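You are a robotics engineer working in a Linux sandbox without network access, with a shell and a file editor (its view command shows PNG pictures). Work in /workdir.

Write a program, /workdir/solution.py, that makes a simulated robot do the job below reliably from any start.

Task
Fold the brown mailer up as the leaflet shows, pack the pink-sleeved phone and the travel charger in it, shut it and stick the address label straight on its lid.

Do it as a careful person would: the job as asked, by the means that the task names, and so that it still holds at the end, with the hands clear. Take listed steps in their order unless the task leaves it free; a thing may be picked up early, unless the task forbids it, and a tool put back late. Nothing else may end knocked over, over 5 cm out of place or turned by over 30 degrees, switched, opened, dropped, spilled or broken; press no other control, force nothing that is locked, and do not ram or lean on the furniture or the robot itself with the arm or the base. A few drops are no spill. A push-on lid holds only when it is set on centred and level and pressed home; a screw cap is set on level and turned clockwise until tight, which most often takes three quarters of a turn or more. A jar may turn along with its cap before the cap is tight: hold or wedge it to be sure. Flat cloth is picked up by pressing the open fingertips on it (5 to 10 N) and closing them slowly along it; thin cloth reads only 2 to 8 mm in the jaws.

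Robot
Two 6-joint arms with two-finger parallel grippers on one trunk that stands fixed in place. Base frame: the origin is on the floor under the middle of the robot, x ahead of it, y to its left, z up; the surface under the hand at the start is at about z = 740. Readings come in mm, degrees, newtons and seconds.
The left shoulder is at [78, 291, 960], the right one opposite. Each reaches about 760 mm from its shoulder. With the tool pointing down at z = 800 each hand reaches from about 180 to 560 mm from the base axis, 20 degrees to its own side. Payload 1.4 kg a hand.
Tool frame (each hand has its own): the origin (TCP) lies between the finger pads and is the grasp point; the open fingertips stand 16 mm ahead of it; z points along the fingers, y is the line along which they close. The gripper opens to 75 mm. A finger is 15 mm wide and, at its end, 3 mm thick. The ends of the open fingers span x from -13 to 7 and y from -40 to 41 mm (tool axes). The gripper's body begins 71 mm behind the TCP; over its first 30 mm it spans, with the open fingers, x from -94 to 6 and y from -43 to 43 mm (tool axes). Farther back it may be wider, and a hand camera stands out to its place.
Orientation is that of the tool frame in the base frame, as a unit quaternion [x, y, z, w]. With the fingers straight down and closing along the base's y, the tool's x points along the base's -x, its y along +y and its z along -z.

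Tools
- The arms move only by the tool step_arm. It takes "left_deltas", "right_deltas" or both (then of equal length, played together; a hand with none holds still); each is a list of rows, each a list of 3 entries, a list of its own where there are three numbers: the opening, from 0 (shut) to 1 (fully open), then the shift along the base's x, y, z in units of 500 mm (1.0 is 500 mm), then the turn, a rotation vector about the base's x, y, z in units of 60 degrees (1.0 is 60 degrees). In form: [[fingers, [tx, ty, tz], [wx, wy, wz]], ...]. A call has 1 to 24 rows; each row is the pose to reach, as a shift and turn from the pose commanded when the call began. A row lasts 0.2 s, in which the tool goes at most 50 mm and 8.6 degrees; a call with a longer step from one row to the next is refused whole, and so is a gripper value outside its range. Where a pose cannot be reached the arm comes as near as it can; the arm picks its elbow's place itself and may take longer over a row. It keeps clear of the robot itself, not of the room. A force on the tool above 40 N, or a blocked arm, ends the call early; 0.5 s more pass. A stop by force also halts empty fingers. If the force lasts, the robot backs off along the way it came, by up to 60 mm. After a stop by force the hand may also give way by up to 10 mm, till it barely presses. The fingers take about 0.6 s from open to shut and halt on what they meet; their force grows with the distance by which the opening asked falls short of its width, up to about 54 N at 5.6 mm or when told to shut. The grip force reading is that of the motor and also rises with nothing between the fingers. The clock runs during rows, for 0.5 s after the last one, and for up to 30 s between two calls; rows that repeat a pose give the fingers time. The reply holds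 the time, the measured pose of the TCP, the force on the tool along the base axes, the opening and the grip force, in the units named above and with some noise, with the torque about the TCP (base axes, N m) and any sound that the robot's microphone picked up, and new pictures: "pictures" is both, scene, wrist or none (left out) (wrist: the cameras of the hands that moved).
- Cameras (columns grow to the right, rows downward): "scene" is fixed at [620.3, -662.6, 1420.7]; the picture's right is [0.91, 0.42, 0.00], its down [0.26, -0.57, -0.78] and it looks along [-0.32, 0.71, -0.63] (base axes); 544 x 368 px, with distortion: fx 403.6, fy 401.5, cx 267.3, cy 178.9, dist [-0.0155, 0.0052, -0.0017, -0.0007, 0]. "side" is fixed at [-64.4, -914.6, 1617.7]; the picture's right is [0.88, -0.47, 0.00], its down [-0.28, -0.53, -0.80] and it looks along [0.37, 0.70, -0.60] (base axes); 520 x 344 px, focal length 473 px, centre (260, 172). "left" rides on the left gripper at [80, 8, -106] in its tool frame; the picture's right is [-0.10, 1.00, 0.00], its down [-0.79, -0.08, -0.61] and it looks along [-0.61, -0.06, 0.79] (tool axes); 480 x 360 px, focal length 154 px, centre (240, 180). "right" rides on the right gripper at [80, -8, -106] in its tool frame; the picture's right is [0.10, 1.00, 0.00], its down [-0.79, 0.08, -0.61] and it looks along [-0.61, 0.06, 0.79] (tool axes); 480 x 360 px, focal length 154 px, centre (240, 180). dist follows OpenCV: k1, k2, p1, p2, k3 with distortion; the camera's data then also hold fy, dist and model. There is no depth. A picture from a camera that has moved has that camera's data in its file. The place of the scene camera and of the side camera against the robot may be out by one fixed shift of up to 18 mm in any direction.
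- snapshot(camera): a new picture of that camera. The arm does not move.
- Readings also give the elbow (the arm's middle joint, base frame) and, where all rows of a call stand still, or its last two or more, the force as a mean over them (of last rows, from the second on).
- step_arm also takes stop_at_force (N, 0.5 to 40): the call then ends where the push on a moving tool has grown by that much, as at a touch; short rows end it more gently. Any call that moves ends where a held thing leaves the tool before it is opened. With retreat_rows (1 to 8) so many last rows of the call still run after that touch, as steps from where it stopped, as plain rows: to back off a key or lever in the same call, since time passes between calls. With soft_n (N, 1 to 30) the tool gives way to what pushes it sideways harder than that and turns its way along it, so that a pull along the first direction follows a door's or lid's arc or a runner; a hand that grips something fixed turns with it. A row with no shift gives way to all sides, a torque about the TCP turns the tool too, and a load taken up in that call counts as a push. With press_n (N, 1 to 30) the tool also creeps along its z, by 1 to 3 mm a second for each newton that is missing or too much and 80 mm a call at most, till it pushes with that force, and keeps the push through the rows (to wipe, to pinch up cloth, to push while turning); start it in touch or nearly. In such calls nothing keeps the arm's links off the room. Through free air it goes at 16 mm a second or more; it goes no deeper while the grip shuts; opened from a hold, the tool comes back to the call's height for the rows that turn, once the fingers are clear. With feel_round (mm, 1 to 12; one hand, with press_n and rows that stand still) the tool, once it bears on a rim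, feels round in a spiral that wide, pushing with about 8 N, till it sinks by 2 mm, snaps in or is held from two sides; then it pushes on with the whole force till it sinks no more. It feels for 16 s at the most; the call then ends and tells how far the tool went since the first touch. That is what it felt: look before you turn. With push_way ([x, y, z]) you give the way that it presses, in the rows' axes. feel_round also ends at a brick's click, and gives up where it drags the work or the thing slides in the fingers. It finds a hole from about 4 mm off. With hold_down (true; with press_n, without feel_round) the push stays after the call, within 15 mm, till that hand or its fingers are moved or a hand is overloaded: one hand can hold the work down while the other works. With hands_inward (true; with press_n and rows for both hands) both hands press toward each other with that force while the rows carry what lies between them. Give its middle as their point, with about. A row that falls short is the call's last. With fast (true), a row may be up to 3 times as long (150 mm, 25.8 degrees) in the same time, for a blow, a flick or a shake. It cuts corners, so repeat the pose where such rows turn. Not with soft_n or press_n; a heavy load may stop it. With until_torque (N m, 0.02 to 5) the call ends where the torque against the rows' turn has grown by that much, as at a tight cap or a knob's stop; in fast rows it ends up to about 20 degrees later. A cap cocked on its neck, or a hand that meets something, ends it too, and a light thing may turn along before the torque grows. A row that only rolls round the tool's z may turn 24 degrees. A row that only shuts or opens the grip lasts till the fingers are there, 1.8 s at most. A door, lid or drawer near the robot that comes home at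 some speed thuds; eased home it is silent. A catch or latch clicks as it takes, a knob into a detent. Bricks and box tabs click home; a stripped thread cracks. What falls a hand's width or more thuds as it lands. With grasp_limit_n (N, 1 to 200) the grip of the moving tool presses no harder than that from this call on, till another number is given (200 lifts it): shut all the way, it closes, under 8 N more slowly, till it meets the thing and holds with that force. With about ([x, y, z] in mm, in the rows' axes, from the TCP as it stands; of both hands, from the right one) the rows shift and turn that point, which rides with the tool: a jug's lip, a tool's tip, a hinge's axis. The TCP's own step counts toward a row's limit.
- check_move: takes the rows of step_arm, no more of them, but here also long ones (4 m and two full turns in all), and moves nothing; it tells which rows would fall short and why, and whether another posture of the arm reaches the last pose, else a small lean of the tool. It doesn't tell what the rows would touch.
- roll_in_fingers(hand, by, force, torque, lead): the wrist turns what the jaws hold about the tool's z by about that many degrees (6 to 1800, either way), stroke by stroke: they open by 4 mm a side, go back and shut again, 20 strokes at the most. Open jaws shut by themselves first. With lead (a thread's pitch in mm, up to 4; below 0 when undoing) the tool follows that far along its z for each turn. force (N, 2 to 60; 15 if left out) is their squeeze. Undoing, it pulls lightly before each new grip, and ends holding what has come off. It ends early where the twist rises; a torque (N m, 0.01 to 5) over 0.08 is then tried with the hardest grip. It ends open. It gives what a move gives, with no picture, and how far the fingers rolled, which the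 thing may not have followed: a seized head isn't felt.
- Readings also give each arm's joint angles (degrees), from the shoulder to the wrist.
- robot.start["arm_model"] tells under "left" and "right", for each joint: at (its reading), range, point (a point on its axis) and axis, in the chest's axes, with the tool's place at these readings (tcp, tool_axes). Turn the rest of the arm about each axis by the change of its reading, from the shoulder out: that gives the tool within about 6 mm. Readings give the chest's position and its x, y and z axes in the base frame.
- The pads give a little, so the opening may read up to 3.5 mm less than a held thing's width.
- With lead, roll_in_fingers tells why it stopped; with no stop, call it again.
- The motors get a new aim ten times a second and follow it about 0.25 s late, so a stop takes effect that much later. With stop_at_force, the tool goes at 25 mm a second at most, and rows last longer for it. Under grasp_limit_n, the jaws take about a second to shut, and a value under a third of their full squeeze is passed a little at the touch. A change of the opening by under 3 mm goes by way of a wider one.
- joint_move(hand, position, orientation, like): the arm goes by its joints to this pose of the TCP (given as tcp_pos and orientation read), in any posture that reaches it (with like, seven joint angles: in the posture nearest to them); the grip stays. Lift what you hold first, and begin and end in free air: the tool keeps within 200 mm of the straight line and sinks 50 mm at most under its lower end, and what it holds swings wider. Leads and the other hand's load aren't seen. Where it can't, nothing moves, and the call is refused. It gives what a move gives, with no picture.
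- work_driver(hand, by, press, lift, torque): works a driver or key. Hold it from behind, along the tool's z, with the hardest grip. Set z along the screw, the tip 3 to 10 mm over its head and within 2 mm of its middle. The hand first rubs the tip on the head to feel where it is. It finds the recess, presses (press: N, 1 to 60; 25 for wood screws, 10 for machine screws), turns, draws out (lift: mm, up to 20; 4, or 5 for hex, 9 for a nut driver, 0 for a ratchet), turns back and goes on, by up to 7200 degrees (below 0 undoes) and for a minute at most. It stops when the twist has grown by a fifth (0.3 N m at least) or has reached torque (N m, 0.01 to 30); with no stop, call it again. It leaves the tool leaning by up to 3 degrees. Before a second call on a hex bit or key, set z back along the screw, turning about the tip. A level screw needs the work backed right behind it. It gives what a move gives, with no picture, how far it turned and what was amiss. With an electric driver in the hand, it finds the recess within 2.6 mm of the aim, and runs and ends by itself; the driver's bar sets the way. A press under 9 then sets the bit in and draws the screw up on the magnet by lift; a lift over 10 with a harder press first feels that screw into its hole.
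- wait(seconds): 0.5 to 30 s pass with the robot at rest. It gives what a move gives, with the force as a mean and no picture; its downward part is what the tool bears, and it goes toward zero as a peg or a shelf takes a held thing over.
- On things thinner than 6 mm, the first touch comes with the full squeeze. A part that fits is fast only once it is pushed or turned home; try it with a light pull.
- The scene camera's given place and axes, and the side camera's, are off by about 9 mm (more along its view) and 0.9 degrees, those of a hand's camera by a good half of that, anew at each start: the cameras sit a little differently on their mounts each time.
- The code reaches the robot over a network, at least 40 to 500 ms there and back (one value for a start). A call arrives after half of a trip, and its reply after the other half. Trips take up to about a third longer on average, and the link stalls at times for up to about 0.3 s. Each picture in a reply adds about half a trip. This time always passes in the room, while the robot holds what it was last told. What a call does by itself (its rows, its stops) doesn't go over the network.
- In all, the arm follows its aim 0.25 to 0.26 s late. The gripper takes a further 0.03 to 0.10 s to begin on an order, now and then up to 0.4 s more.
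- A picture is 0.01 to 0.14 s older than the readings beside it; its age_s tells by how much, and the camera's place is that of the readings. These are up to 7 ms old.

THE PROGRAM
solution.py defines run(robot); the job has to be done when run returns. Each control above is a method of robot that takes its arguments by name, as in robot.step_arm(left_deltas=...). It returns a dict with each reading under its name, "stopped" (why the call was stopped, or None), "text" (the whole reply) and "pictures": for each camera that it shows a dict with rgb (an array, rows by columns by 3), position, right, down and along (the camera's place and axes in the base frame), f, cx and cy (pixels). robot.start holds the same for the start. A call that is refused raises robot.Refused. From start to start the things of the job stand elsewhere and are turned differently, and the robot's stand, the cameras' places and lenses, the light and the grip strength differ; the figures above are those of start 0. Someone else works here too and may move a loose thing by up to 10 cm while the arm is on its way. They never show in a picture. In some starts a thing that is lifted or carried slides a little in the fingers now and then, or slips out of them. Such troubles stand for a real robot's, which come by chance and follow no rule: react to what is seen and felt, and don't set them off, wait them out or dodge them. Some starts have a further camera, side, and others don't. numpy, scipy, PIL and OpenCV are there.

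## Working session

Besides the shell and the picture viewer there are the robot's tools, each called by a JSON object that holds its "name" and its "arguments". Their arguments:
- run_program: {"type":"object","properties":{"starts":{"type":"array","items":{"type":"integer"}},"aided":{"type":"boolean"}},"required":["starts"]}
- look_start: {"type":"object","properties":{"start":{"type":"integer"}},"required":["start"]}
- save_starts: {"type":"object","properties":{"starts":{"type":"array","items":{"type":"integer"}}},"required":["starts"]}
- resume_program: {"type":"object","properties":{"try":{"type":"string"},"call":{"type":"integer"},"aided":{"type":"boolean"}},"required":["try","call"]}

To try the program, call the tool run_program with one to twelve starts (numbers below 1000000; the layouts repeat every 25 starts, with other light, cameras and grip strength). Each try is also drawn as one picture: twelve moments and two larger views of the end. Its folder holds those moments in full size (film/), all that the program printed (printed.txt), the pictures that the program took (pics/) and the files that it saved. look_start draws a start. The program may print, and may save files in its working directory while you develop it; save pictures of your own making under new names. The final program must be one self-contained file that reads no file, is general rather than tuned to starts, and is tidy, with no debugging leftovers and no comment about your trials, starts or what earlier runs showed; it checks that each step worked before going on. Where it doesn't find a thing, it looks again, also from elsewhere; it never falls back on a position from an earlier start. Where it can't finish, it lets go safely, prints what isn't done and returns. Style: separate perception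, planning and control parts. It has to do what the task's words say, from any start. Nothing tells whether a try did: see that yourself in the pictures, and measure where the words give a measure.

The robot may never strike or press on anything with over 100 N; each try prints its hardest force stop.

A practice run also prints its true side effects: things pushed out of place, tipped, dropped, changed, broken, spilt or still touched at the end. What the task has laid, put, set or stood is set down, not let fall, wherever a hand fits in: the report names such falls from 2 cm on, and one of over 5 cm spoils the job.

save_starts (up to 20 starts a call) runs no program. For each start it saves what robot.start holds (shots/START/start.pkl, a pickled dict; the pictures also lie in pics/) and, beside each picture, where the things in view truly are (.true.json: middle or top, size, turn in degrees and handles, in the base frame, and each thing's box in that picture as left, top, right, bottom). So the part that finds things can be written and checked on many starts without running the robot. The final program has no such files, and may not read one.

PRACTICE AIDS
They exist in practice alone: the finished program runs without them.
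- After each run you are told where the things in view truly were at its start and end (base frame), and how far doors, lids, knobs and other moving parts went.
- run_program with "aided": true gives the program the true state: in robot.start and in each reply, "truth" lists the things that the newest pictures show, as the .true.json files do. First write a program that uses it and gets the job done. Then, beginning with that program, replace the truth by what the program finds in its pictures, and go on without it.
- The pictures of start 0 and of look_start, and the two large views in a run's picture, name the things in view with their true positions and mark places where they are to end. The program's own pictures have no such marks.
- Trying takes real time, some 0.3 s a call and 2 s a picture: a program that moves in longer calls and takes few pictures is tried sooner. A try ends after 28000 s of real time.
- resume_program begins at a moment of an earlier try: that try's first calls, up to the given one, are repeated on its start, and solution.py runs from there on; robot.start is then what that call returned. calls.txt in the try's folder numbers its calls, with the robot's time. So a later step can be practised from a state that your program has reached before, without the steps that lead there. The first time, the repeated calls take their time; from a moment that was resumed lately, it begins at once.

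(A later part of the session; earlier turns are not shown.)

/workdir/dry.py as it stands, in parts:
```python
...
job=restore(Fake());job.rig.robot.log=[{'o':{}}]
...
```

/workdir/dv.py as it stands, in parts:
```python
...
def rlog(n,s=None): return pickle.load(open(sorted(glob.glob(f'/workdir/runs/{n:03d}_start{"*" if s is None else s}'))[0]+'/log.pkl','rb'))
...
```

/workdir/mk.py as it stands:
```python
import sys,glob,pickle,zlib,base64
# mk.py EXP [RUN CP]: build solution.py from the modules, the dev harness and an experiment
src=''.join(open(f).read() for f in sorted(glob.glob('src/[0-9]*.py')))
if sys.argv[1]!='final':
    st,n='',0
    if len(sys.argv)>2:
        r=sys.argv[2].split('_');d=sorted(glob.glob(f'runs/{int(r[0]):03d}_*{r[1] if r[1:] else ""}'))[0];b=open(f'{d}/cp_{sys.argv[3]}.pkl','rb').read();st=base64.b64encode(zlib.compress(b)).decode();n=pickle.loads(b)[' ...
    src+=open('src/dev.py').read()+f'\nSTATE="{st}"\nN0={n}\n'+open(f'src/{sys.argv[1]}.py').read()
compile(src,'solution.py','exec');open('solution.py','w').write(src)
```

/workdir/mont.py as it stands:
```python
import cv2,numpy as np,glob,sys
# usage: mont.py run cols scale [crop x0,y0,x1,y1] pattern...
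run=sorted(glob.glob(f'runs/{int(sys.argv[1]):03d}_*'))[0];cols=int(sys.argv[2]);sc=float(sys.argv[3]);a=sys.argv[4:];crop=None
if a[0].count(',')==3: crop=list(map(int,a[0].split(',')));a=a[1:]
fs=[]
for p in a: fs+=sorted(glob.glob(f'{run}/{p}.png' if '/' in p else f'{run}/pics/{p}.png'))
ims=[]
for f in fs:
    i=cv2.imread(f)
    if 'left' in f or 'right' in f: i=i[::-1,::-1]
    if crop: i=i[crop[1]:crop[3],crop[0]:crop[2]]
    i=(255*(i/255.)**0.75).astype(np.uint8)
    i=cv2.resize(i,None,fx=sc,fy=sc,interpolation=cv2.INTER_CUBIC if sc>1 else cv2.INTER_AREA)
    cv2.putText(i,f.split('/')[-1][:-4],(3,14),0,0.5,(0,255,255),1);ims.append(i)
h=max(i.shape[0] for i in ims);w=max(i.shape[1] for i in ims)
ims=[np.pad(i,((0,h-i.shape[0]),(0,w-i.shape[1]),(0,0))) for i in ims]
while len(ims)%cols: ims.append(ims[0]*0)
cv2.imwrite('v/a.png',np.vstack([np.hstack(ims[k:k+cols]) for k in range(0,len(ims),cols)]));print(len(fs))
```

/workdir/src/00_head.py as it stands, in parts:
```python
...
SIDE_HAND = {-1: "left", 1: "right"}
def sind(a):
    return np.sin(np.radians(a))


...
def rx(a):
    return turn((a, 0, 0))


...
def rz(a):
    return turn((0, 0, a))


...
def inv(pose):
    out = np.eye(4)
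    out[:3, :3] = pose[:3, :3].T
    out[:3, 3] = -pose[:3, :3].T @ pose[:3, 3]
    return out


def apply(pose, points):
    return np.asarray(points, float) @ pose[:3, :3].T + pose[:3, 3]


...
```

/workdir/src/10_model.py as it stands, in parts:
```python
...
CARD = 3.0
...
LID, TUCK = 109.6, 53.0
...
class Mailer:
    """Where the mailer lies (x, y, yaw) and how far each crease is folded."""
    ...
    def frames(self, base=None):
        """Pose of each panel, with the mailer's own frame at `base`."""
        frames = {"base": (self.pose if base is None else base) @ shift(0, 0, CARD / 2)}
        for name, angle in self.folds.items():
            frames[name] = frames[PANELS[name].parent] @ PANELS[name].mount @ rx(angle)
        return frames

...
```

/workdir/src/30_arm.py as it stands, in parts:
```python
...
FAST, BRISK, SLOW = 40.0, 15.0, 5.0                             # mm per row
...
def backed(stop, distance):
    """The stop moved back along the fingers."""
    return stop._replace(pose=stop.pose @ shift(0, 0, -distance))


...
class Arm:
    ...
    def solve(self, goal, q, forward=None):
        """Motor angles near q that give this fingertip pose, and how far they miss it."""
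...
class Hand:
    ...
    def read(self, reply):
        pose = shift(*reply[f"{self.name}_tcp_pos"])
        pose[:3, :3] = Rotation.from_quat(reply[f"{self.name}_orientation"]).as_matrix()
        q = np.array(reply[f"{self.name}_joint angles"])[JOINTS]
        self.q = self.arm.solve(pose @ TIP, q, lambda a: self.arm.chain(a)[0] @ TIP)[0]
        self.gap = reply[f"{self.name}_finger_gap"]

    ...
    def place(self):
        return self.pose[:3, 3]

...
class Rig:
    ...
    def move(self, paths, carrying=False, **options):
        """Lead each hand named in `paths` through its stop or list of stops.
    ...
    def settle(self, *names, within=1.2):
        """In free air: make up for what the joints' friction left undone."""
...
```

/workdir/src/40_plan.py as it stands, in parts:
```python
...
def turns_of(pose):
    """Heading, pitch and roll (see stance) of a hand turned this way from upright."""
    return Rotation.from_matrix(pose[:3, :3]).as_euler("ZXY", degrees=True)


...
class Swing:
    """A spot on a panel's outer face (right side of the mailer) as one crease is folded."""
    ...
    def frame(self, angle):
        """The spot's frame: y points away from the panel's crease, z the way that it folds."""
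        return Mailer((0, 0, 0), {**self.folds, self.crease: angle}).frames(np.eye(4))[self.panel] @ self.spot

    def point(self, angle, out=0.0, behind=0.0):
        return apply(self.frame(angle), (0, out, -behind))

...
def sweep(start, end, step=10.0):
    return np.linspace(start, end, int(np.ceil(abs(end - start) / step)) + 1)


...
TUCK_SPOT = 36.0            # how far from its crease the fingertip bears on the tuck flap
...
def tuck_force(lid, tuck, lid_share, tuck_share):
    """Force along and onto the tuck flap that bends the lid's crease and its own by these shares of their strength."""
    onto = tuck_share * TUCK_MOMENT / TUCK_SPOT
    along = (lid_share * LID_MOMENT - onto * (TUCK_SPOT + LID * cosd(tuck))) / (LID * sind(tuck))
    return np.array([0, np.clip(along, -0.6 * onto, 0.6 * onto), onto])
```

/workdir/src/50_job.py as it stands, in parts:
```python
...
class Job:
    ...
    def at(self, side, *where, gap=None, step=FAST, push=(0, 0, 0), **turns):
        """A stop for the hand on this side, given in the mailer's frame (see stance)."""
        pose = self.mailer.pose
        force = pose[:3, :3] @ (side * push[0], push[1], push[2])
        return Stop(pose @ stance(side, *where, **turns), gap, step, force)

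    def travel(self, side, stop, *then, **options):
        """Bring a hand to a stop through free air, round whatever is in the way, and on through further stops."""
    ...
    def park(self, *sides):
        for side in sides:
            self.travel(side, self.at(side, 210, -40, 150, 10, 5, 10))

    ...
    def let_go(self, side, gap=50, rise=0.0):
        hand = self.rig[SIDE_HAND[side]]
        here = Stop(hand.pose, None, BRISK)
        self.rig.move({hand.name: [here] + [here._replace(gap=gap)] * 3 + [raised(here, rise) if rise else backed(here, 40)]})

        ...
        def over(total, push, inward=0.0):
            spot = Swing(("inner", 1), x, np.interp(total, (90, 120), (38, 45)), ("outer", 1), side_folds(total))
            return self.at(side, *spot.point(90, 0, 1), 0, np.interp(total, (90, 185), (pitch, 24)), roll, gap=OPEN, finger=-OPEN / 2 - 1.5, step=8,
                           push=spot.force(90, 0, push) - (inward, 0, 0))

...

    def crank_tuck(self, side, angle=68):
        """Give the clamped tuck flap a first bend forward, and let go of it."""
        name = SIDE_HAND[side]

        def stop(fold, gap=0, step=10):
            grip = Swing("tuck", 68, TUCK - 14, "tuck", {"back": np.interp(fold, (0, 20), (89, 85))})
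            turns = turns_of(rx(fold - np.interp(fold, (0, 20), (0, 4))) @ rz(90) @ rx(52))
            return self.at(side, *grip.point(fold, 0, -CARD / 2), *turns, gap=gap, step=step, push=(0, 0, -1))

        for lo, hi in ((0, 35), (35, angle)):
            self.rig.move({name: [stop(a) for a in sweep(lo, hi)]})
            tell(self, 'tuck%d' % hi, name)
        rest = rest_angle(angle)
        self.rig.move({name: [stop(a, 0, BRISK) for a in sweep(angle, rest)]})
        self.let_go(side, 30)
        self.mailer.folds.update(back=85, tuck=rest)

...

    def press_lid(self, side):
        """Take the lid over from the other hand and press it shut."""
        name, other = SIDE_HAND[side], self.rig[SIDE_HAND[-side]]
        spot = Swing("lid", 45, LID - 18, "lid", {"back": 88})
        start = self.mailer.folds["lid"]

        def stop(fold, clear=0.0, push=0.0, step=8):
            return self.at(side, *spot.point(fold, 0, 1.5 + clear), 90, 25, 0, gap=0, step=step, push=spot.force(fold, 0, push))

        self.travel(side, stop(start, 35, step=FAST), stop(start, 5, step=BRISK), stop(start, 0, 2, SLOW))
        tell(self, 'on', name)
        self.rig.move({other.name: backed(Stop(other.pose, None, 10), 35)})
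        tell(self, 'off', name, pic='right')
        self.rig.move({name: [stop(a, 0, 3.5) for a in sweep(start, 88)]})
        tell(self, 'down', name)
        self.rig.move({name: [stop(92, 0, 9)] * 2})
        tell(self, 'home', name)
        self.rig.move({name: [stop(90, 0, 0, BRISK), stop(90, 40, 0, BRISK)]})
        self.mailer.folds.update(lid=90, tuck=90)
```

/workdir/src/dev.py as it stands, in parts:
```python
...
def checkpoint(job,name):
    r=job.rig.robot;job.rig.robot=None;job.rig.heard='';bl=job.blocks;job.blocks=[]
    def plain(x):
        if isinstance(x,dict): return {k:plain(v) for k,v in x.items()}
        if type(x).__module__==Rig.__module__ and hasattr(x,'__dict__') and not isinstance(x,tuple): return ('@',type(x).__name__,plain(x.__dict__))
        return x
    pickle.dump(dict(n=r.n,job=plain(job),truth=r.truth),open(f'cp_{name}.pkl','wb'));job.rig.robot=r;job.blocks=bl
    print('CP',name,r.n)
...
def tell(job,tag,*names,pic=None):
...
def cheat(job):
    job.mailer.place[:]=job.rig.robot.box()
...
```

{"name": "resume_program", "arguments": {"try": "063_start2", "call": 382, "aided": true}}

```text
start 2: the program ran to its end; ended at 960 s after 25 calls; force stops 0; side effects: none; picture: runs/064_start2/film.png
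truly, at the start (base frame, mm): brown mailer middle [395.0, -31.0, 741.0], turned -90.0 degrees; pink-sleeved phone middle [289.0, 353.0, 748.0], turned 93.0 degrees; brown mailer inside top [399.0, -31.0, 743.0], turned -90.0 degrees; travel charger middle [466.0, 368.0, 749.0], turned -29.0 degrees; address label middle [326.0, -352.0, 815.0], turned -87.0 degrees; brown mailer front wall middle [310.0, -31.0, 741.0], turned to 0.0 degrees (shut 90.0, open 0.0); brown mailer right front ear middle [311.0, -151.0, 741.0], turned to -0.0 degrees (shut 90.0, open 0.0); brown mailer right outer wall middle [396.0, -159.0, 741.0], turned to -0.0 degrees (shut 90.0, open 0.0); brown mailer right wall top middle [396.0, -191.0, 741.0], turned to 0.0 degrees (shut 90.0, open 0.0); brown mailer left front ear middle [311.0, 88.0, 741.0], turned to -0.0 degrees (shut 90.0, open 0.0); brown mailer right inner wall middle [396.0, -223.0, 741.0], turned to 0.0 degrees (shut 90.0, open 0.0); brown mailer back wall middle [481.0, -31.0, 741.0], turned to -0.0 degrees (shut 90.0, open 0.0); brown mailer left inner wall middle [395.0, 161.0, 741.0], turned to 0.0 degrees (shut 90.0, open 0.0); brown mailer right back ear middle [480.0, -151.0, 741.0], turned to 0.0 degrees (shut 90.0, open 0.0); brown mailer left wall top middle [395.0, 129.0, 741.0], turned to 0.0 degrees (shut 90.0, open 0.0); brown mailer left outer wall middle [395.0, 96.0, 741.0], turned to -0.0 degrees (shut 90.0, open 0.0)
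truly, at the end (base frame, mm): brown mailer middle [392.0, 3.0, 741.0], turned -85.0 degrees; pink-sleeved phone middle [389.0, 6.0, 751.0], turned -85.0 degrees; brown mailer inside top [396.0, 3.0, 743.0], turned -85.0 degrees; travel charger middle [387.0, 5.0, 769.0], turned -85.0 degrees; address label middle [326.0, -352.0, 815.0], turned -87.0 degrees; brown mailer left lid wing middle [382.0, 89.0, 814.0], turned to 92.5 degrees (shut 90.0, open 0.0); brown mailer right lid wing middle [396.0, -83.0, 814.0], turned to 92.1 degrees (shut 90.0, open 0.0); brown mailer left wall top middle [384.0, 98.0, 800.0], turned to 87.0 degrees (shut 90.0, open 0.0); brown mailer right wall top middle [400.0, -92.0, 800.0], turned to 83.7 degrees (shut 90.0, open 0.0); brown mailer left outer wall middle [384.0, 101.0, 771.0], turned to 89.5 degrees (shut 90.0, open 0.0); brown mailer right outer wall middle [400.0, -95.0, 771.0], turned to 89.6 degrees (shut 90.0, open 0.0); brown mailer left inner wall middle [385.0, 94.0, 771.0], turned to 92.2 degrees (shut 90.0, open 0.0); label feeder middle [369.0, -350.0, 777.0], turned -87.0 degrees; brown mailer tuck flap middle [333.0, -2.0, 865.0], turned to 29.8 degrees (shut 90.0, open 0.0); brown mailer lid middle [402.0, 4.0, 831.0], turned to 53.4 degrees (shut 90.0, open 0.0); brown mailer front wall middle [335.0, -2.0, 770.0], turned to 89.1 degrees (shut 90.0, open 0.0)
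truly, parts that move: brown mailer front wall turns from 90 (shut) to 0 (open) degrees: 0 at the start, 0 to 89.2 on the way, 89.1 at the end; brown mailer right front ear turns from 90 (shut) to 0 (open) degrees: -0 at the start, -0 to 89.5 on the way, 89.5 at the end; brown mailer right outer wall turns from 90 (shut) to 0 (open) degrees: -0 at the start, -0 to 89.6 on the way, 89.6 at the end; brown mailer right wall top turns from 90 (shut) to 0 (open) degrees: 0 at the start, 0 to 83.8 on the way, 83.7 at the end; brown mailer left front ear turns from 90 (shut) to 0 (open) degrees: -0 at the start, -0 to -0 on the way, -0 at the end; brown mailer right inner wall turns from 90 (shut) to 0 (open) degrees: 0 at the start, 0 to 95.5 on the way, 95.5 at the end; brown mailer back wall turns from 90 (shut) to 0 (open) degrees: -0 at the start, -0 to 91.3 on the way, 91.3 at the end; brown mailer left inner wall turns from 90 (shut) to 0 (open) degrees: 0 at the start, 0 to 92.2 on the way, 92.2 at the end
above r[35.3 62.3 204.2] e[0.3 0.6 -0.8] F[-0.2 0.1 0.1] g0 | 386,3,741 -88 t0 row=90 rwt=84 riw=96 bw=86 liw=92 lwt=87 low=90 llw=93 rlw=92 tf=33
stage1 r[35.7 29.6 191.3] e[0.7 1.2 -4.7] F[0.3 -1.1 -0.7] g0 | bw=88 lid=9
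stage2 r[40.7 21.5 172.3] e[5.7 10.5 -8. ] F[-0.1 -1.5 -2.2] g0 | 386,3,742 -88 t0 fw=89 bw=91 lid=15
stage3 r[39.1 7.3 158.6] e[4.1 9.3 -2.9] F[-0.1 -1.2 -2.5] g0 | 386,3,741 -88 t0 lid=26
stage4 r[41.9 -21.8 136.4] e[6.9 3.8 3.1] F[-1.1 2.4 -4.7] g0 | lid=45
stage5 r[42.7 -39.7 96.5] e[7.7 2.8 -1.6] F[-0.4 1. -1.3] g0 | 392,3,741 -85 t0 fw=89 row=90 rwt=84 bw=91 liw=92 lwt=87 low=90 llw=93 lid=70 tf=34
stage6 r[43.2 -43.8 80.5] e[8.2 3.6 0.7] F[-0.8 2.1 -1.9] g0 | fw=89 row=90 rwt=84 bw=91 liw=92 lwt=87 low=90 llw=93 lid=79 tf=34
stage7 r[43.3 -45.4 69.5] e[8.3 4.6 2.6] F[-0.9 2.8 -2.3] g0 | fw=89 row=90 rwt=84 bw=91 liw=92 lwt=87 low=90 llw=93 lid=85 tf=34
CP i 396
on l[-50.4 -35.8 88. ] e[-5.4 -11.2 -10.2] F[-0.4 -0.4 1.9] g0 | 
off l[-50.5 -35.8 88. ] e[-5.5 -11.2 -10.2] F[-0.4 -0.4 1.9] g0 | fw=89 rfe=90 row=90 rwt=84 bw=91 liw=92 lwt=87 low=90 llw=92 lid=73 rlw=92 tf=34
down l[-51.1 -40.9 64.1] e[-6.1 -8.3 -4.8] F[0.2 0.2 -2.5] g0 | lid=87 tf=29
home l[-50.9 -40.7 63.6] e[-5.9 -7.6 1.1] F[ 1.1 1. -11.3] g0 | tf=21
rest l[-44.7 -31. 107.3] e[0.3 0.6 1.5] F[0.4 0.3 -0.9] g0 | fw=89 rfe=90 row=90 rwt=84 bw=91 liw=92 lwt=87 low=90 llw=92 lid=72 rlw=92 tf=29
rest l[-210.1 -42.2 148.6] e[-0.1 -2.2 -1.4] F[-0.2 0.1 0.9] g0 | fw=89 row=90 rwt=84 liw=92 lwt=87 low=90 llw=92 lid=53 rlw=92 tf=30
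CP s 407
calls 407 real 54
```

```bash
cd /workdir && cat > t10.py <<'EOF'
import sys
from dv import *
L=rlog(int(sys.argv[1]))
for e in L:
    tr={t['name']:t for t in e['o'].get('truth') or []}
    g=lambda n:tr.get('brown mailer '+n,{}).get('now')
    if 'tips' in e and 'brown mailer' in tr:
        b=tr['brown mailer'];s=''
        if None not in (g('back wall'),g('lid'),g('tuck flap')):
            M=Mailer([*b['centre'][:2],b['yaw']],dict(back=g('back wall'),lid=g('lid'),tuck=g('tuck flap')))
            s=apply(inv(M.frames()['tuck']),e['tips']['right'][0][:3,3])
        print(e['n'],e['f'],g('back wall'),g('lid'),g('tuck flap'),s,np.array(e['o']['right_force']) if 'right_force' in e['o'] else '')
EOF
python3 t10.py 64; ls runs/064_start2/film; python3 mont.py 64 3 1 'film/0[1-6]*'
```

```text
386 step_arm 86.1 -1.5 33.4 [35.3 35.4 -9.3] [3.4 1.2 0.8]
387 step_arm 87.9 9.3 34.9 [35.7 27.3 -4. ] [3.  1.1 1.8]
388 step_arm 91.3 15.2 34.9 [40.7  6.8 -4.3] [3.  0.6 1.8]
389 step_arm 91.3 25.9 33.6 [39.1 -1.2 -2.4] [1.3 1.8 3.5]
390 step_arm 91.3 44.9 33.6 [41.9 -1.9 -1.4] [-2.6 -0.4  5.5]
392 snapshot 91.3 70.3 33.5 [40.1 -1.6 -2. ] 
394 snapshot 91.3 78.9 33.5 [40.4 -1.7 -1.8] 
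396 snapshot 91.3 84.8 33.5 [40.4 -1.7 -1.8] 
397 step_arm 91.3 84.8 33.5 [40.5 -1.8 -1.7] [-0.6 -0.5  1.8]
399 snapshot 91.3 72.6 33.5 [46.1 32.5 -7.4] 
400 step_arm 91.3 86.7 28.9 [ 46.1  15.1 -34.5] [ 0.3 -0.4  0.5]
401 step_arm 91.3 87.1 21.2 [ 46.1  19.1 -33. ] [-0.4  0.  -0.5]
403 snapshot 91.3 71.8 28.7 [46.1 33.9 -2.9] 
407 snapshot None 53.4 29.8  
00_817s.png
01_817s.png
02_863s.png
03_863s.png
04_863s.png
05_909s.png
06_909s.png
07_912s.png
08_912s.png
09_912s.png
10_960s.png
11_960s.png
6
```

View /workdir/v/a.png

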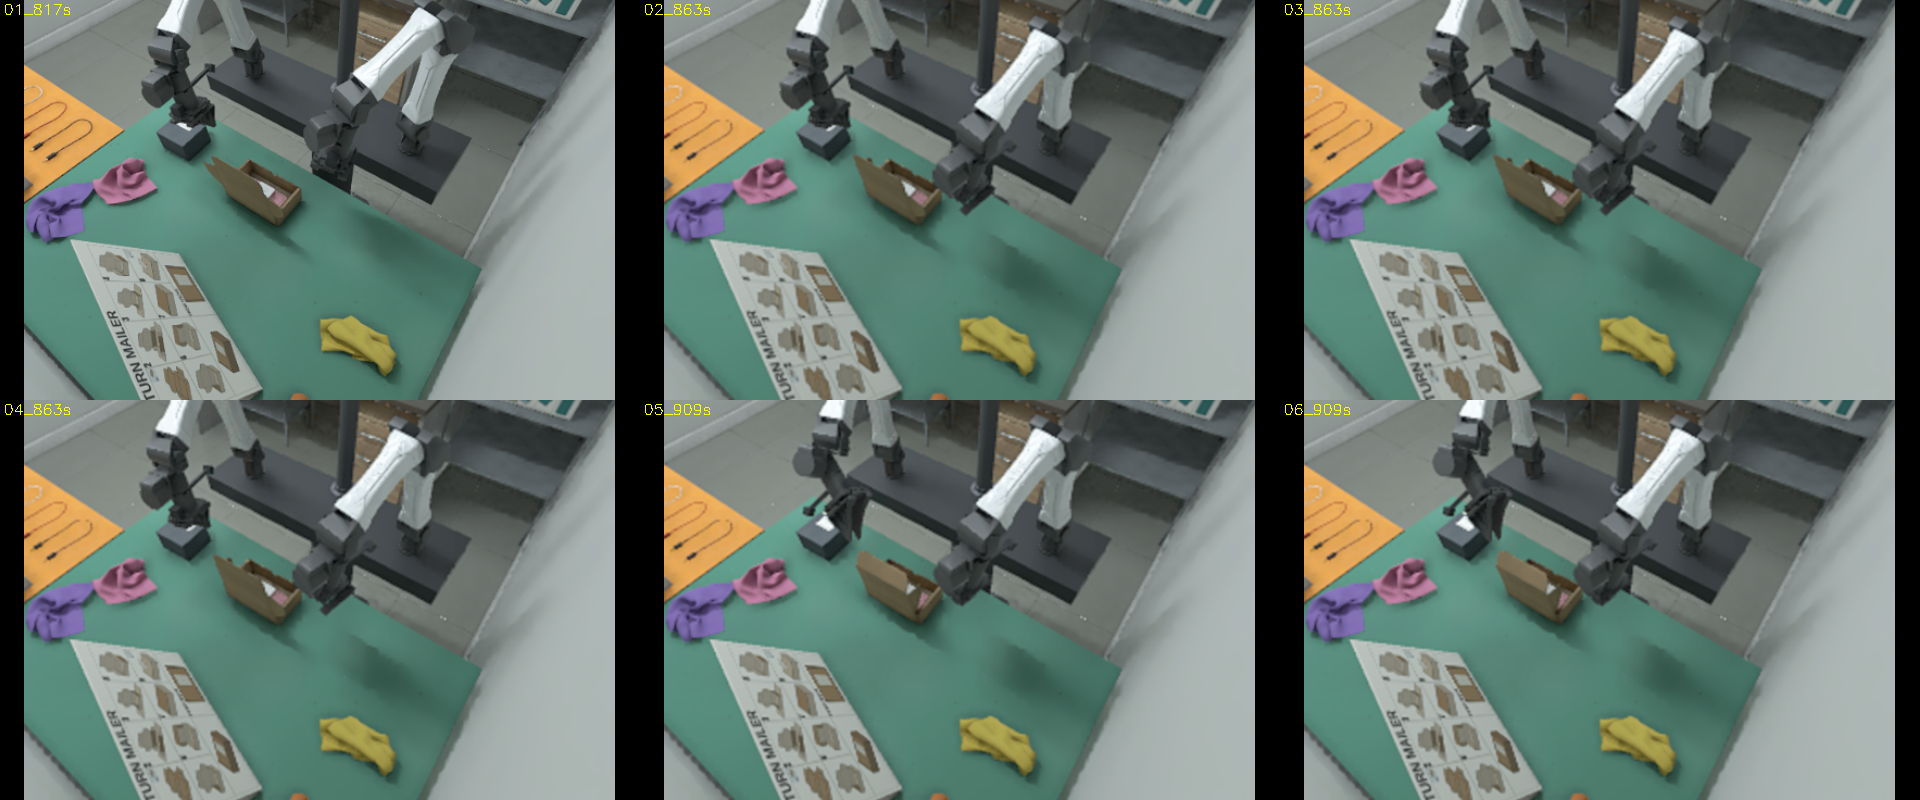

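```bash
cd /workdir
cat > t9.py <<'EOF'
from dry import *
H=job.rig['right']
for x,y in ((390,0),(430,0),(460,0),(400,60),(430,60),(460,60),(400,120),(430,120)):
  for yaw in (-75,-90,-105):
    job.mailer.place[:]=(x,y,yaw);s=f'{x} {y} {yaw}:'
    for lean in (45,52,60,68,75):
        q=np.array([17,28,85,52,43,-64.]);best=-1
        for f in np.arange(0,121,4):
            g=Swing("tuck",66,TUCK-16,"tuck",{"back":86,"lid":0});T=turns_of(rx(f-4)@rz(90)@rx(lean))
            q,m=H.arm.solve(job.at(1,*g.point(f,0,-1.5),*T).pose,q)
            if np.minimum(q-H.arm.limits[0],H.arm.limits[1]-q).min()-m<4: break
            best=f
        s+=f'  {lean}:{best}'
    print(s)
EOF
python3 t9.py
```

```text
390 0 -75:  45:-1  52:-1  60:-1  68:-1  75:-1
390 0 -90:  45:80  52:80  60:80  68:80  75:80
390 0 -105:  45:80  52:80  60:76  68:72  75:72
430 0 -75:  45:-1  52:-1  60:-1  68:-1  75:-1
430 0 -90:  45:84  52:84  60:84  68:84  75:84
430 0 -105:  45:84  52:80  60:80  68:76  75:76
460 0 -75:  45:-1  52:-1  60:-1  68:-1  75:-1
460 0 -90:  45:-1  52:84  60:84  68:88  75:88
460 0 -105:  45:84  52:84  60:80  68:80  75:80
400 60 -75:  45:-1  52:-1  60:88  68:88  75:88
400 60 -90:  45:84  52:84  60:80  68:80  75:80
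400 60 -105:  45:84  52:84  60:80  68:76  75:72
430 60 -75:  45:-1  52:-1  60:-1  68:-1  75:-1
430 60 -90:  45:84  52:84  60:84  68:84  75:84
430 60 -105:  45:84  52:84  60:80  68:80  75:76
460 60 -75:  45:-1  52:-1  60:-1  68:-1  75:-1
460 60 -90:  45:-1  52:88  60:88  68:88  75:88
460 60 -105:  45:88  52:84  60:84  68:84  75:80
400 120 -75:  45:-1  52:-1  60:88  68:92  75:92
400 120 -90:  45:88  52:88  60:84  68:84  75:84
400 120 -105:  45:88  52:88  60:84  68:80  75:80
430 120 -75:  45:-1  52:-1  60:-1  68:-1  75:96
430 120 -90:  45:88  52:88  60:88  68:88  75:88
430 120 -105:  45:92  52:88  60:88  68:84  75:84
```

```bash
cd /workdir && python3 - <<'EOF'
s=open('src/50_job.py').read()
i=s.index('    def crank_tuck');j=s.index('    def press_lid')
s=s[:i]+'''    def crank_tuck(self, side, angle=78):
        """Turn the clamped tuck flap forward."""
        name = SIDE_HAND[side]

        def stop(fold):
            grip = Swing("tuck", 68, TUCK - 14, "tuck", {"back": np.interp(fold, (0, 20), (89, 86))})
            turns = turns_of(rx(fold - np.interp(fold, (0, 20), (0, 3))) @ rz(90) @ rx(52))
            return self.at(side, *grip.point(fold, 0, -CARD / 2), *turns, gap=0, step=10, push=(0, 0, -1))

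        self.rig.move({name: [stop(a) for a in sweep(0, angle)]})
        tell(self, 'tuck', name)
        self.mailer.folds.update(back=86, lid=0, tuck=angle)

    def tuck_in(self, side):
        """With one fingertip on the tuck flap, bend it and bring the lid down till the flap is inside the front wall."""
        name, folds = SIDE_HAND[side], self.mailer.folds
        back, lid, tuck = folds["back"], folds["lid"], folds["tuck"]
        way = np.array([(back, lid, tuck, 0.5, 0.9), (88, lid + 6, 90, 0.8, 1), (90, 16, 98, 1, 1), (91, 32, 103, 1, 1), (91, 50, 107, 1, 1),
                        (91, 60, 109, 1, 1), (91, 66, 109, 1, 1)])

        def stop(stage, clear=0.0, step=8, share=1.0):
            back, lid, tuck, lid_share, tuck_share = (np.interp(stage, range(len(way)), column) for column in way.T)
            spot = Swing("tuck", 35, TUCK_SPOT, "tuck", {"back": back, "lid": lid})
            slope = back + lid + tuck - 180
            lean = np.interp(slope, (-14, 75), (5, 55))
            point = spot.point(tuck, 0, clear + 1.5 + 3 * abs(sind(slope - lean)))
            turns = turns_of(rx(lean) @ rz(90) @ rx(np.interp(lean, (0, 55), (20, 10))))
            force = spot.frame(tuck)[:3, :3] @ tuck_force(lid, tuck, lid_share, tuck_share)
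            return self.at(side, *point, *turns, gap=0, step=step, push=share * force)

        self.travel(side, stop(0, 28, FAST, 0), stop(0, 5, BRISK, 0))
        self.rig.settle(name)
        tell(self, 'above', name)
        self.rig.move({name: stop(0, 0, SLOW, 0.7)})
        tell(self, 'on', name)
        self.let_go(-side, 28)
        tell(self, 'free', name)
        for stage in range(1, len(way)):
            self.rig.move({name: [stop(stage - 0.5), stop(stage)]})
            tell(self, 'stage%d' % stage, name, pic=SIDE_HAND[-side] if stage > 4 else None)
        folds.update(back=91, lid=way[-1, 1], tuck=way[-1, 2])

'''+s[j:]
s=s.replace('''Swing("lid", 45, LID - 18, "lid", {"back": 88})''','''Swing("lid", 45, LID - 22, "lid", {"back": 91})''')
open('src/50_job.py','w').write(s)
EOF
cat > src/x23.py <<'EOF'
def experiment(job,r):
    G=job.rig;job.tabs=0
    job.ignore=('tuck',);job.crank_tuck(1);job.ignore=('tuck','lid');job.tuck_in(-1);checkpoint(job,'i');job.ignore=('lid','tuck')
    job.press_lid(1);tell(job,'rest','right',pic='left');job.park(-1,1);tell(job,'rest','left',pic='right left');cheat(job);checkpoint(job,'s')
EOF
python3 mk.py x23 63 w && python3 dry.py -c14 -v
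```

```text
resume 063_start2 377
    crank_tuck:1187 right 18 q [ 27.9  18.9 159.1 -76.   63.2 -81.7] margin 12.0 3 step 11.0
    travel:905 left 17 q [ 36.8  30.1  73.5  59.9  81.3 -51.3] margin 19.2 3 step 5.0
    tuck_in:1211 left 4 q [ 36.9  31.   75.7  59.3  81.3 -51.1] margin 28.2 3 step 1.0
    let_go:1093 right 7 q [ 22.6  10.7 166.5 -77.1  57.7 -83.1] margin 8.5 2 step 3.0
   let_go:1093 r 7 fin/wingR:12@1
    tuck_in:1216 left 5 q [ 42.3  21.7  94.9  43.9  90.4 -48. ] margin 31.3 3 step 5.0
    tuck_in:1216 left 4 q [ 49.4  14.8 111.5  28.1 102.2 -44.8] margin 48.2 3 step 5.0
    tuck_in:1216 left 6 q [ 58.   14.  125.7   9.7 117.2 -41.9] margin 49.3 2 step 3.0
    tuck_in:1216 left 6 q [ 65.4  20.6 134.6 -10.9 132.5 -41.1] margin 40.4 2 step 4.0
    tuck_in:1216 left 4 q [ 67.4  26.  136.5 -20.  137.5 -41.4] margin 38.5 2 step 3.0
    tuck_in:1216 left 2 q [ 67.7  28.2 136.7 -22.8 138.1 -41.1] margin 38.3 2 step 1.0
   tuck_in:1216 l 2 fin/front:7@1
    travel:905 right 29 q [ 36.3  26.1 104.2  38.2  69.1 -52.2] margin 10.0 2 step 9.0
    press_lid:1231 left 6 q [ 73.4  20.4 138.7 -13.3 140.7 -35.5] margin 36.3 2 step 2.0
    press_lid:1233 right 7 q [ 36.9  28.6 109.6  30.   70.  -51.6] margin 48.4 3 step 2.0
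    press_lid:1235 right 5 q [ 36.8  30.8 111.1  29.2  71.3 -51.8] margin 58.2 3 step 1.0
   press_lid:1235 r 2 car/wingR:12@0
    press_lid:1237 right 6 q [ 36.9  22.7 104.5  37.2  68.9 -51.6] margin 50.8 3 step 3.0
    travel:905 left 20 q [ 12.1  12.3 107.7  54.8  82.8   3.5] margin 22.8 2 step 7.0
    travel:905 right 17 q [ 10.9  15.5 102.7  56.6  79.8   0. ] margin 31.4 3 step 3.0
dry ok
```

{"name": "resume_program", "arguments": {"try": "063_start2", "call": 377, "aided": true}}

```text
start 2: the program ran to its end; ended at 958 s after 27 calls; force stops 0; side effects: none; picture: runs/065_start2/film.png
truly, at the start (base frame, mm): brown mailer middle [395.0, -31.0, 741.0], turned -90.0 degrees; pink-sleeved phone middle [289.0, 353.0, 748.0], turned 93.0 degrees; brown mailer inside top [399.0, -31.0, 743.0], turned -90.0 degrees; travel charger middle [466.0, 368.0, 749.0], turned -29.0 degrees; address label middle [326.0, -352.0, 815.0], turned -87.0 degrees; brown mailer front wall middle [310.0, -31.0, 741.0], turned to 0.0 degrees (shut 90.0, open 0.0); brown mailer right front ear middle [311.0, -151.0, 741.0], turned to -0.0 degrees (shut 90.0, open 0.0); brown mailer right outer wall middle [396.0, -159.0, 741.0], turned to -0.0 degrees (shut 90.0, open 0.0); brown mailer right wall top middle [396.0, -191.0, 741.0], turned to 0.0 degrees (shut 90.0, open 0.0); brown mailer left front ear middle [311.0, 88.0, 741.0], turned to -0.0 degrees (shut 90.0, open 0.0); brown mailer right inner wall middle [396.0, -223.0, 741.0], turned to 0.0 degrees (shut 90.0, open 0.0); brown mailer back wall middle [481.0, -31.0, 741.0], turned to -0.0 degrees (shut 90.0, open 0.0); brown mailer left inner wall middle [395.0, 161.0, 741.0], turned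 to 0.0 degrees (shut 90.0, open 0.0); brown mailer right back ear middle [480.0, -151.0, 741.0], turned to 0.0 degrees (shut 90.0, open 0.0); brown mailer left wall top middle [395.0, 129.0, 741.0], turned to 0.0 degrees (shut 90.0, open 0.0); brown mailer left outer wall middle [395.0, 96.0, 741.0], turned to -0.0 degrees (shut 90.0, open 0.0)
truly, at the end (base frame, mm): brown mailer middle [394.0, 3.0, 741.0], turned -89.0 degrees; pink-sleeved phone middle [389.0, 6.0, 751.0], turned -89.0 degrees; brown mailer inside top [398.0, 3.0, 743.0], turned -89.0 degrees; travel charger middle [387.0, 5.0, 769.0], turned -88.0 degrees; address label middle [326.0, -352.0, 815.0], turned -87.0 degrees; brown mailer right lid wing middle [393.0, -83.0, 817.0], turned to 92.1 degrees (shut 90.0, open 0.0); brown mailer left lid wing middle [391.0, 89.0, 817.0], turned to 92.5 degrees (shut 90.0, open 0.0); brown mailer right wall top middle [395.0, -92.0, 800.0], turned to 83.7 degrees (shut 90.0, open 0.0); brown mailer left wall top middle [392.0, 98.0, 800.0], turned to 87.1 degrees (shut 90.0, open 0.0); brown mailer right outer wall middle [395.0, -95.0, 771.0], turned to 89.6 degrees (shut 90.0, open 0.0); brown mailer left outer wall middle [392.0, 102.0, 771.0], turned to 89.5 degrees (shut 90.0, open 0.0); brown mailer left inner wall middle [392.0, 94.0, 771.0], turned to 92.2 degrees (shut 90.0, open 0.0); label feeder middle [369.0, -350.0, 777.0], turned -87.0 degrees; brown mailer tuck flap middle [337.0, 2.0, 863.0], turned to 46.7 degrees (shut 90.0, open 0.0); brown mailer lid middle [405.0, 3.0, 833.0], turned to 50.7 degrees (shut 90.0, open 0.0); brown mailer front wall middle [337.0, 2.0, 770.0], turned to 89.1 degrees (shut 90.0, open 0.0)
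truly, parts that move: brown mailer front wall turns from 90 (shut) to 0 (open) degrees: 0 at the start, 0 to 89.2 on the way, 89.1 at the end; brown mailer right front ear turns from 90 (shut) to 0 (open) degrees: -0 at the start, -0 to -0 on the way, -0 at the end; brown mailer right outer wall turns from 90 (shut) to 0 (open) degrees: -0 at the start, -0 to 89.6 on the way, 89.6 at the end; brown mailer right wall top turns from 90 (shut) to 0 (open) degrees: 0 at the start, 0 to 83.8 on the way, 83.7 at the end; brown mailer left front ear turns from 90 (shut) to 0 (open) degrees: -0 at the start, -0 to 89.5 on the way, 89.5 at the end; brown mailer right inner wall turns from 90 (shut) to 0 (open) degrees: 0 at the start, 0 to 95.5 on the way, 95.5 at the end; brown mailer back wall turns from 90 (shut) to 0 (open) degrees: -0 at the start, -0 to 91.3 on the way, 91.3 at the end; brown mailer left inner wall turns from 90 (shut) to 0 (open) degrees: 0 at the start, 0 to 92.2 on the way, 92.2 at the end
tuck r[67.4 28.1 179.2] e[-0.6 -2.6 -0.4] F[-0.5 0.9 -1.3] g2 | 387,3,742 -87 t0 row=90 rwt=84 riw=96 bw=86 liw=92 lwt=87 low=90 llw=93 rlw=92 tf=77
above l[-36.4 36.3 186.4] e[-1.4 0.2 -1. ] F[-0.1 -0.2 0.5] g0 | 387,3,741 -87 t0 fw=89
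on l[-36.8 31.9 179.4] e[-1.8 -2.8 -3.2] F[-0.2 0.1 -2.4] g0 | 
free l[-36.8 31.8 179.6] e[-1.8 -2.9 -3.1] F[-0.2 0.1 -2.4] g0 | 
stage1 l[-36.7 14.3 167.1] e[-1.7 -0.5 -2.9] F[-0.1 0.4 -3.8] g0 | lid=10 tf=89
stage2 l[-37.6 -4.4 153.6] e[-2.6 3.4 0.4] F[0.5 1. -4.9] g0 | lid=16 tf=96
stage3 l[-38.5 -29.5 127.5] e[-3.5 2.2 -0.5] F[0. 1.7 -4.4] g0 | bw=90 lid=33 tf=100
stage4 l[-40.3 -45.5 95.7] e[-5.3 1.3 -0.9] F[0.3 2.5 -2.2] g0 | lid=52
stage5 l[-40. -49.7 76.5] e[-5. 1.1 -1.5] F[0.4 3.9 -2.5] g0 | 390,3,741 -88 t0 fw=89 rwt=84 riw=96 bw=90 liw=92 lwt=87 low=90 llw=93 lid=62 rlw=92 tf=99
stage6 l[-39.9 -48.5 72.2] e[-4.9 3.9 5.4] F[0.9 4.8 -3.7] g0 | 392,3,741 -89 t0 fw=89 rwt=84 riw=96 bw=90 liw=92 lwt=87 low=90 llw=92 lid=64 rlw=92 tf=98
CP i 392
on r[45. -20.1 103.1] e[-0. 3.9 6.5] F[-1.1 -0.3 -5.2] g0 | 393,3,741 -89 t0 
off r[45.3 -21.8 98.7] e[0.3 2.2 2.2] F[-0.2 -0.9 -3. ] g0 | fw=89 row=90 rwt=84 riw=96 bw=90 liw=92 lwt=87 llw=92 lid=67 rlw=92 tf=58
down r[47.3 -33.6 66.6] e[2.3 -1.5 2.5] F[-1.1 0.6 -5.4] g0 | 394,3,741 -89 t0 bw=91 lid=86 tf=42
home r[47.2 -33.2 65.3] e[2.2 -1.1 7.3] F[-1.5 1.2 -12.8] g0 | tf=31
rest r[43.4 -28.1 103.3] e[-1.6 4.7 2.3] F[0. -0.5 -0.4] g0 | fw=89 row=90 rwt=84 lfe=90 riw=96 liw=92 lwt=87 low=90 llw=92 lid=64 rlw=92 tf=46
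rest l[-210.1 -39.9 149.2] e[-0.1 0.1 -0.8] F[-0. 0.1 0. ] g0 | row=90 rwt=84 riw=96 liw=92 lwt=87 low=90 llw=92 lid=51 rlw=92 tf=47
CP s 404
calls 404 real 74
```

```bash
cd /workdir && sed -i "s/e\['tips'\]\['right'\]/e['tips'][sys.argv[2]]/; s/,np.array(e\['o'\]\['right_force'\]) if 'right_force' in e\['o'\] else ''/,'tuck tip',apply(inv(M.pose)@M.frames()['tuck'],(0,53,-1.5))[1:] if len(s) else ''/" t10.py; python3 t10.py 65 left; ls runs/065_start2/pics | grep png | tr '\n' ' '; python3 mont.py 65 2 2 '60,30,400,280' '*_right'
```

```text
378 step_arm 86.1 1.0 77.4 [-210.2   92.4   47.1] tuck tip [ 15.3 184.5]
382 step_arm 86.0 1.1 77.5 [-35.7  31.8  -9.4] tuck tip [ 15.4 184.4]
383 step_arm 86.0 1.2 77.7 [-36.2  34.   -1.7] tuck tip [ 15.1 184.2]
384 step_arm 86.0 1.3 77.5 [-36.2  33.9  -1.8] tuck tip [ 15.  184.3]
385 step_arm 86.0 9.7 89.1 [-36.4  33.8  -1.4] tuck tip [ -3.3 165.6]
386 step_arm None 16.0 96.4  tuck tip 
387 step_arm 89.7 33.4 100.2 [-39.   34.4   0.4] tuck tip [-42.6 116.2]
388 step_arm 89.7 52.5 101.7 [-41.1  34.    1.1] tuck tip [-54.5  79.8]
390 snapshot 89.8 61.8 98.6 [-40.1  37.2   0.6] tuck tip [-59.1  62.4]
392 snapshot 89.8 63.5 97.6 [-39.1  38.6   0.7] tuck tip [-60.   59.3]
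394 step_arm None 63.7 97.1  tuck tip 
396 snapshot 89.6 67.0 58.2 [-45.6  40.  -11.9] tuck tip [-88.1  74.1]
397 step_arm 91.3 85.7 42.1 [-45.6   7.7 -38.2] tuck tip [-96.3  33.1]
398 step_arm 91.3 86.5 30.6 [-45.7  14.  -37.4] tuck tip [-101.7   39.9]
400 snapshot None 63.9 46.3  tuck tip 
404 snapshot None 50.7 46.7  tuck tip 
461_right.png 463_right.png 467_right.png 471_left.png 474_right.png 476_left.png 4
```

View /workdir/v/a.png

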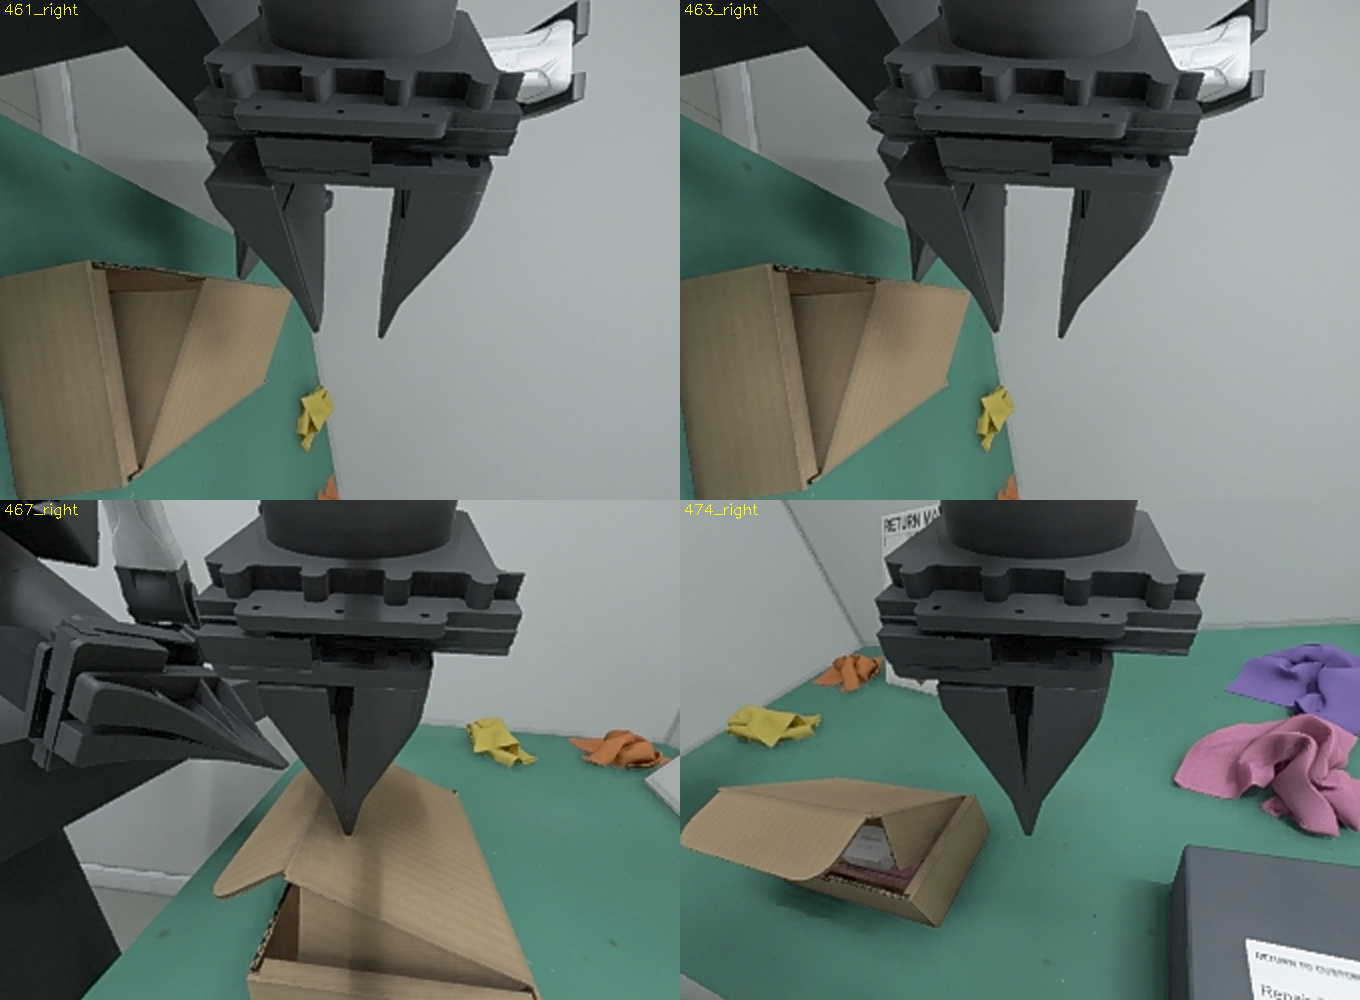

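```bash
cd /workdir && python3 - <<'EOF'
s=open('src/50_job.py').read()
i=s.index('    def tuck_in')
s=s[:i]+'''    def shut_lid(self, side):
        """Take the tuck flap over from the other hand, lead it inside the front wall and press the lid shut.

        This side's fingertip bears on the flap; the other hand joins in on the lid.
        """
        name, other = SIDE_HAND[side], SIDE_HAND[-side]
        first = self.mailer.folds["tuck"]

        def back(lid):
            return np.interp(lid, (0, 16), (86, 90))

        def on_tuck(lid, tuck, share, lid_share=None, clear=0.0, step=8):
            spot = Swing("tuck", 35, TUCK_SPOT, "tuck", {"back": back(lid), "lid": lid})
            slope = back(lid) + lid + tuck - 180
            lean = np.interp(slope, (-14, 75), (5, 55))
            turns = turns_of(rx(lean) @ rz(90) @ rx(np.interp(lean, (0, 55), (20, 10))))
            force = tuck_force(lid, tuck, lid_share or 0, share) * (0, lid_share is not None, 1)
            return self.at(side, *spot.point(tuck, 0, clear + 1), *turns, gap=0, step=step, push=spot.frame(tuck)[:3, :3] @ force)

        def on_lid(lid, push, clear=0.0, step=8):
            spot = Swing("lid", 45, LID - 20, "lid", {"back": back(lid)})
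            return self.at(-side, *spot.point(lid, 0, 2.5 + clear), 90, 22, 0, gap=0, step=step, push=spot.force(lid, 0, push))

        self.travel(side, on_tuck(0, first, 0, clear=28, step=FAST), on_tuck(0, first, 0, clear=5, step=BRISK))
        self.rig.settle(name)
        self.rig.move({name: on_tuck(0, first, 0.65, 0.35, step=SLOW)})
        tell(self, 'on', name)
        self.let_go(-side, 28)
        self.rig.move({name: [on_tuck(lid, tuck, 1, 1) for lid, tuck in ((3, 84), (7, 90), (16, 96), (26, 98), (36, 99), (44, 100))]})
        tell(self, 'half', name)
        self.mailer.folds.update(back=90, lid=44, tuck=100)
        self.travel(-side, on_lid(44, 0, 35, FAST), on_lid(44, 0, 5, BRISK), on_lid(44, 1, 0, SLOW))
        tell(self, 'both', name, other)
        self.rig.move({name: [on_tuck(46, 108, 1), on_tuck(48, 115, 1)], other: [on_lid(46, 2.2), on_lid(48, 2.7)]})
        tell(self, 'bent', name, other)
        for lids in ((52, 56), (60, 63), (66, 68)):
            self.rig.move({name: [on_tuck(lid, 113, 0.75) for lid in lids], other: [on_lid(lid, 2.6) for lid in lids]})
            tell(self, 'in%d' % lids[1], name, other)
        self.rig.move({name: [on_tuck(68, 100, 0), backed(on_tuck(68, 100, 0, step=BRISK), 35)]})
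        tell(self, 'off', name, other, pic=name)
        self.rig.move({other: [on_lid(lid, 3.5) for lid in sweep(68, 88)]})
        tell(self, 'down', other)
        self.rig.move({other: [on_lid(92, 8)] * 2})
        tell(self, 'home', other)
        self.rig.move({other: [on_lid(90, 0, 0, BRISK), on_lid(90, 0, 40, BRISK)]})
        self.mailer.folds.update(lid=90, tuck=90)
'''
open('src/50_job.py','w').write(s)
EOF
cat > src/x23.py <<'EOF'
def experiment(job,r):
    G=job.rig;job.tabs=0
    job.ignore=('tuck',);job.crank_tuck(1);job.ignore=('tuck','lid');job.shut_lid(-1)
    tell(job,'rest','right',pic='left');job.park(-1,1);tell(job,'rest','left',pic='right left');cheat(job);checkpoint(job,'s')
EOF
python3 mk.py x23 63 w && python3 dry.py -c14
```

```text
resume 063_start2 377
   let_go:1093 r 7 fin/wingR:12@1
   shut_lid:1227 l 2 fin/front:12@1
   shut_lid:1227 l 2 fin/front:3@1
   shut_lid:1229 l 5 fin/front:9@0
   shut_lid:1231 r 5 car/wingR:6@4 body/wingR:7@4
   shut_lid:1233 r 2 body/wingR:6@0 car/wingR:6@0
   shut_lid:1235 r 4 car/wingR:11@0 body/wingR:14@0
dry ok
```

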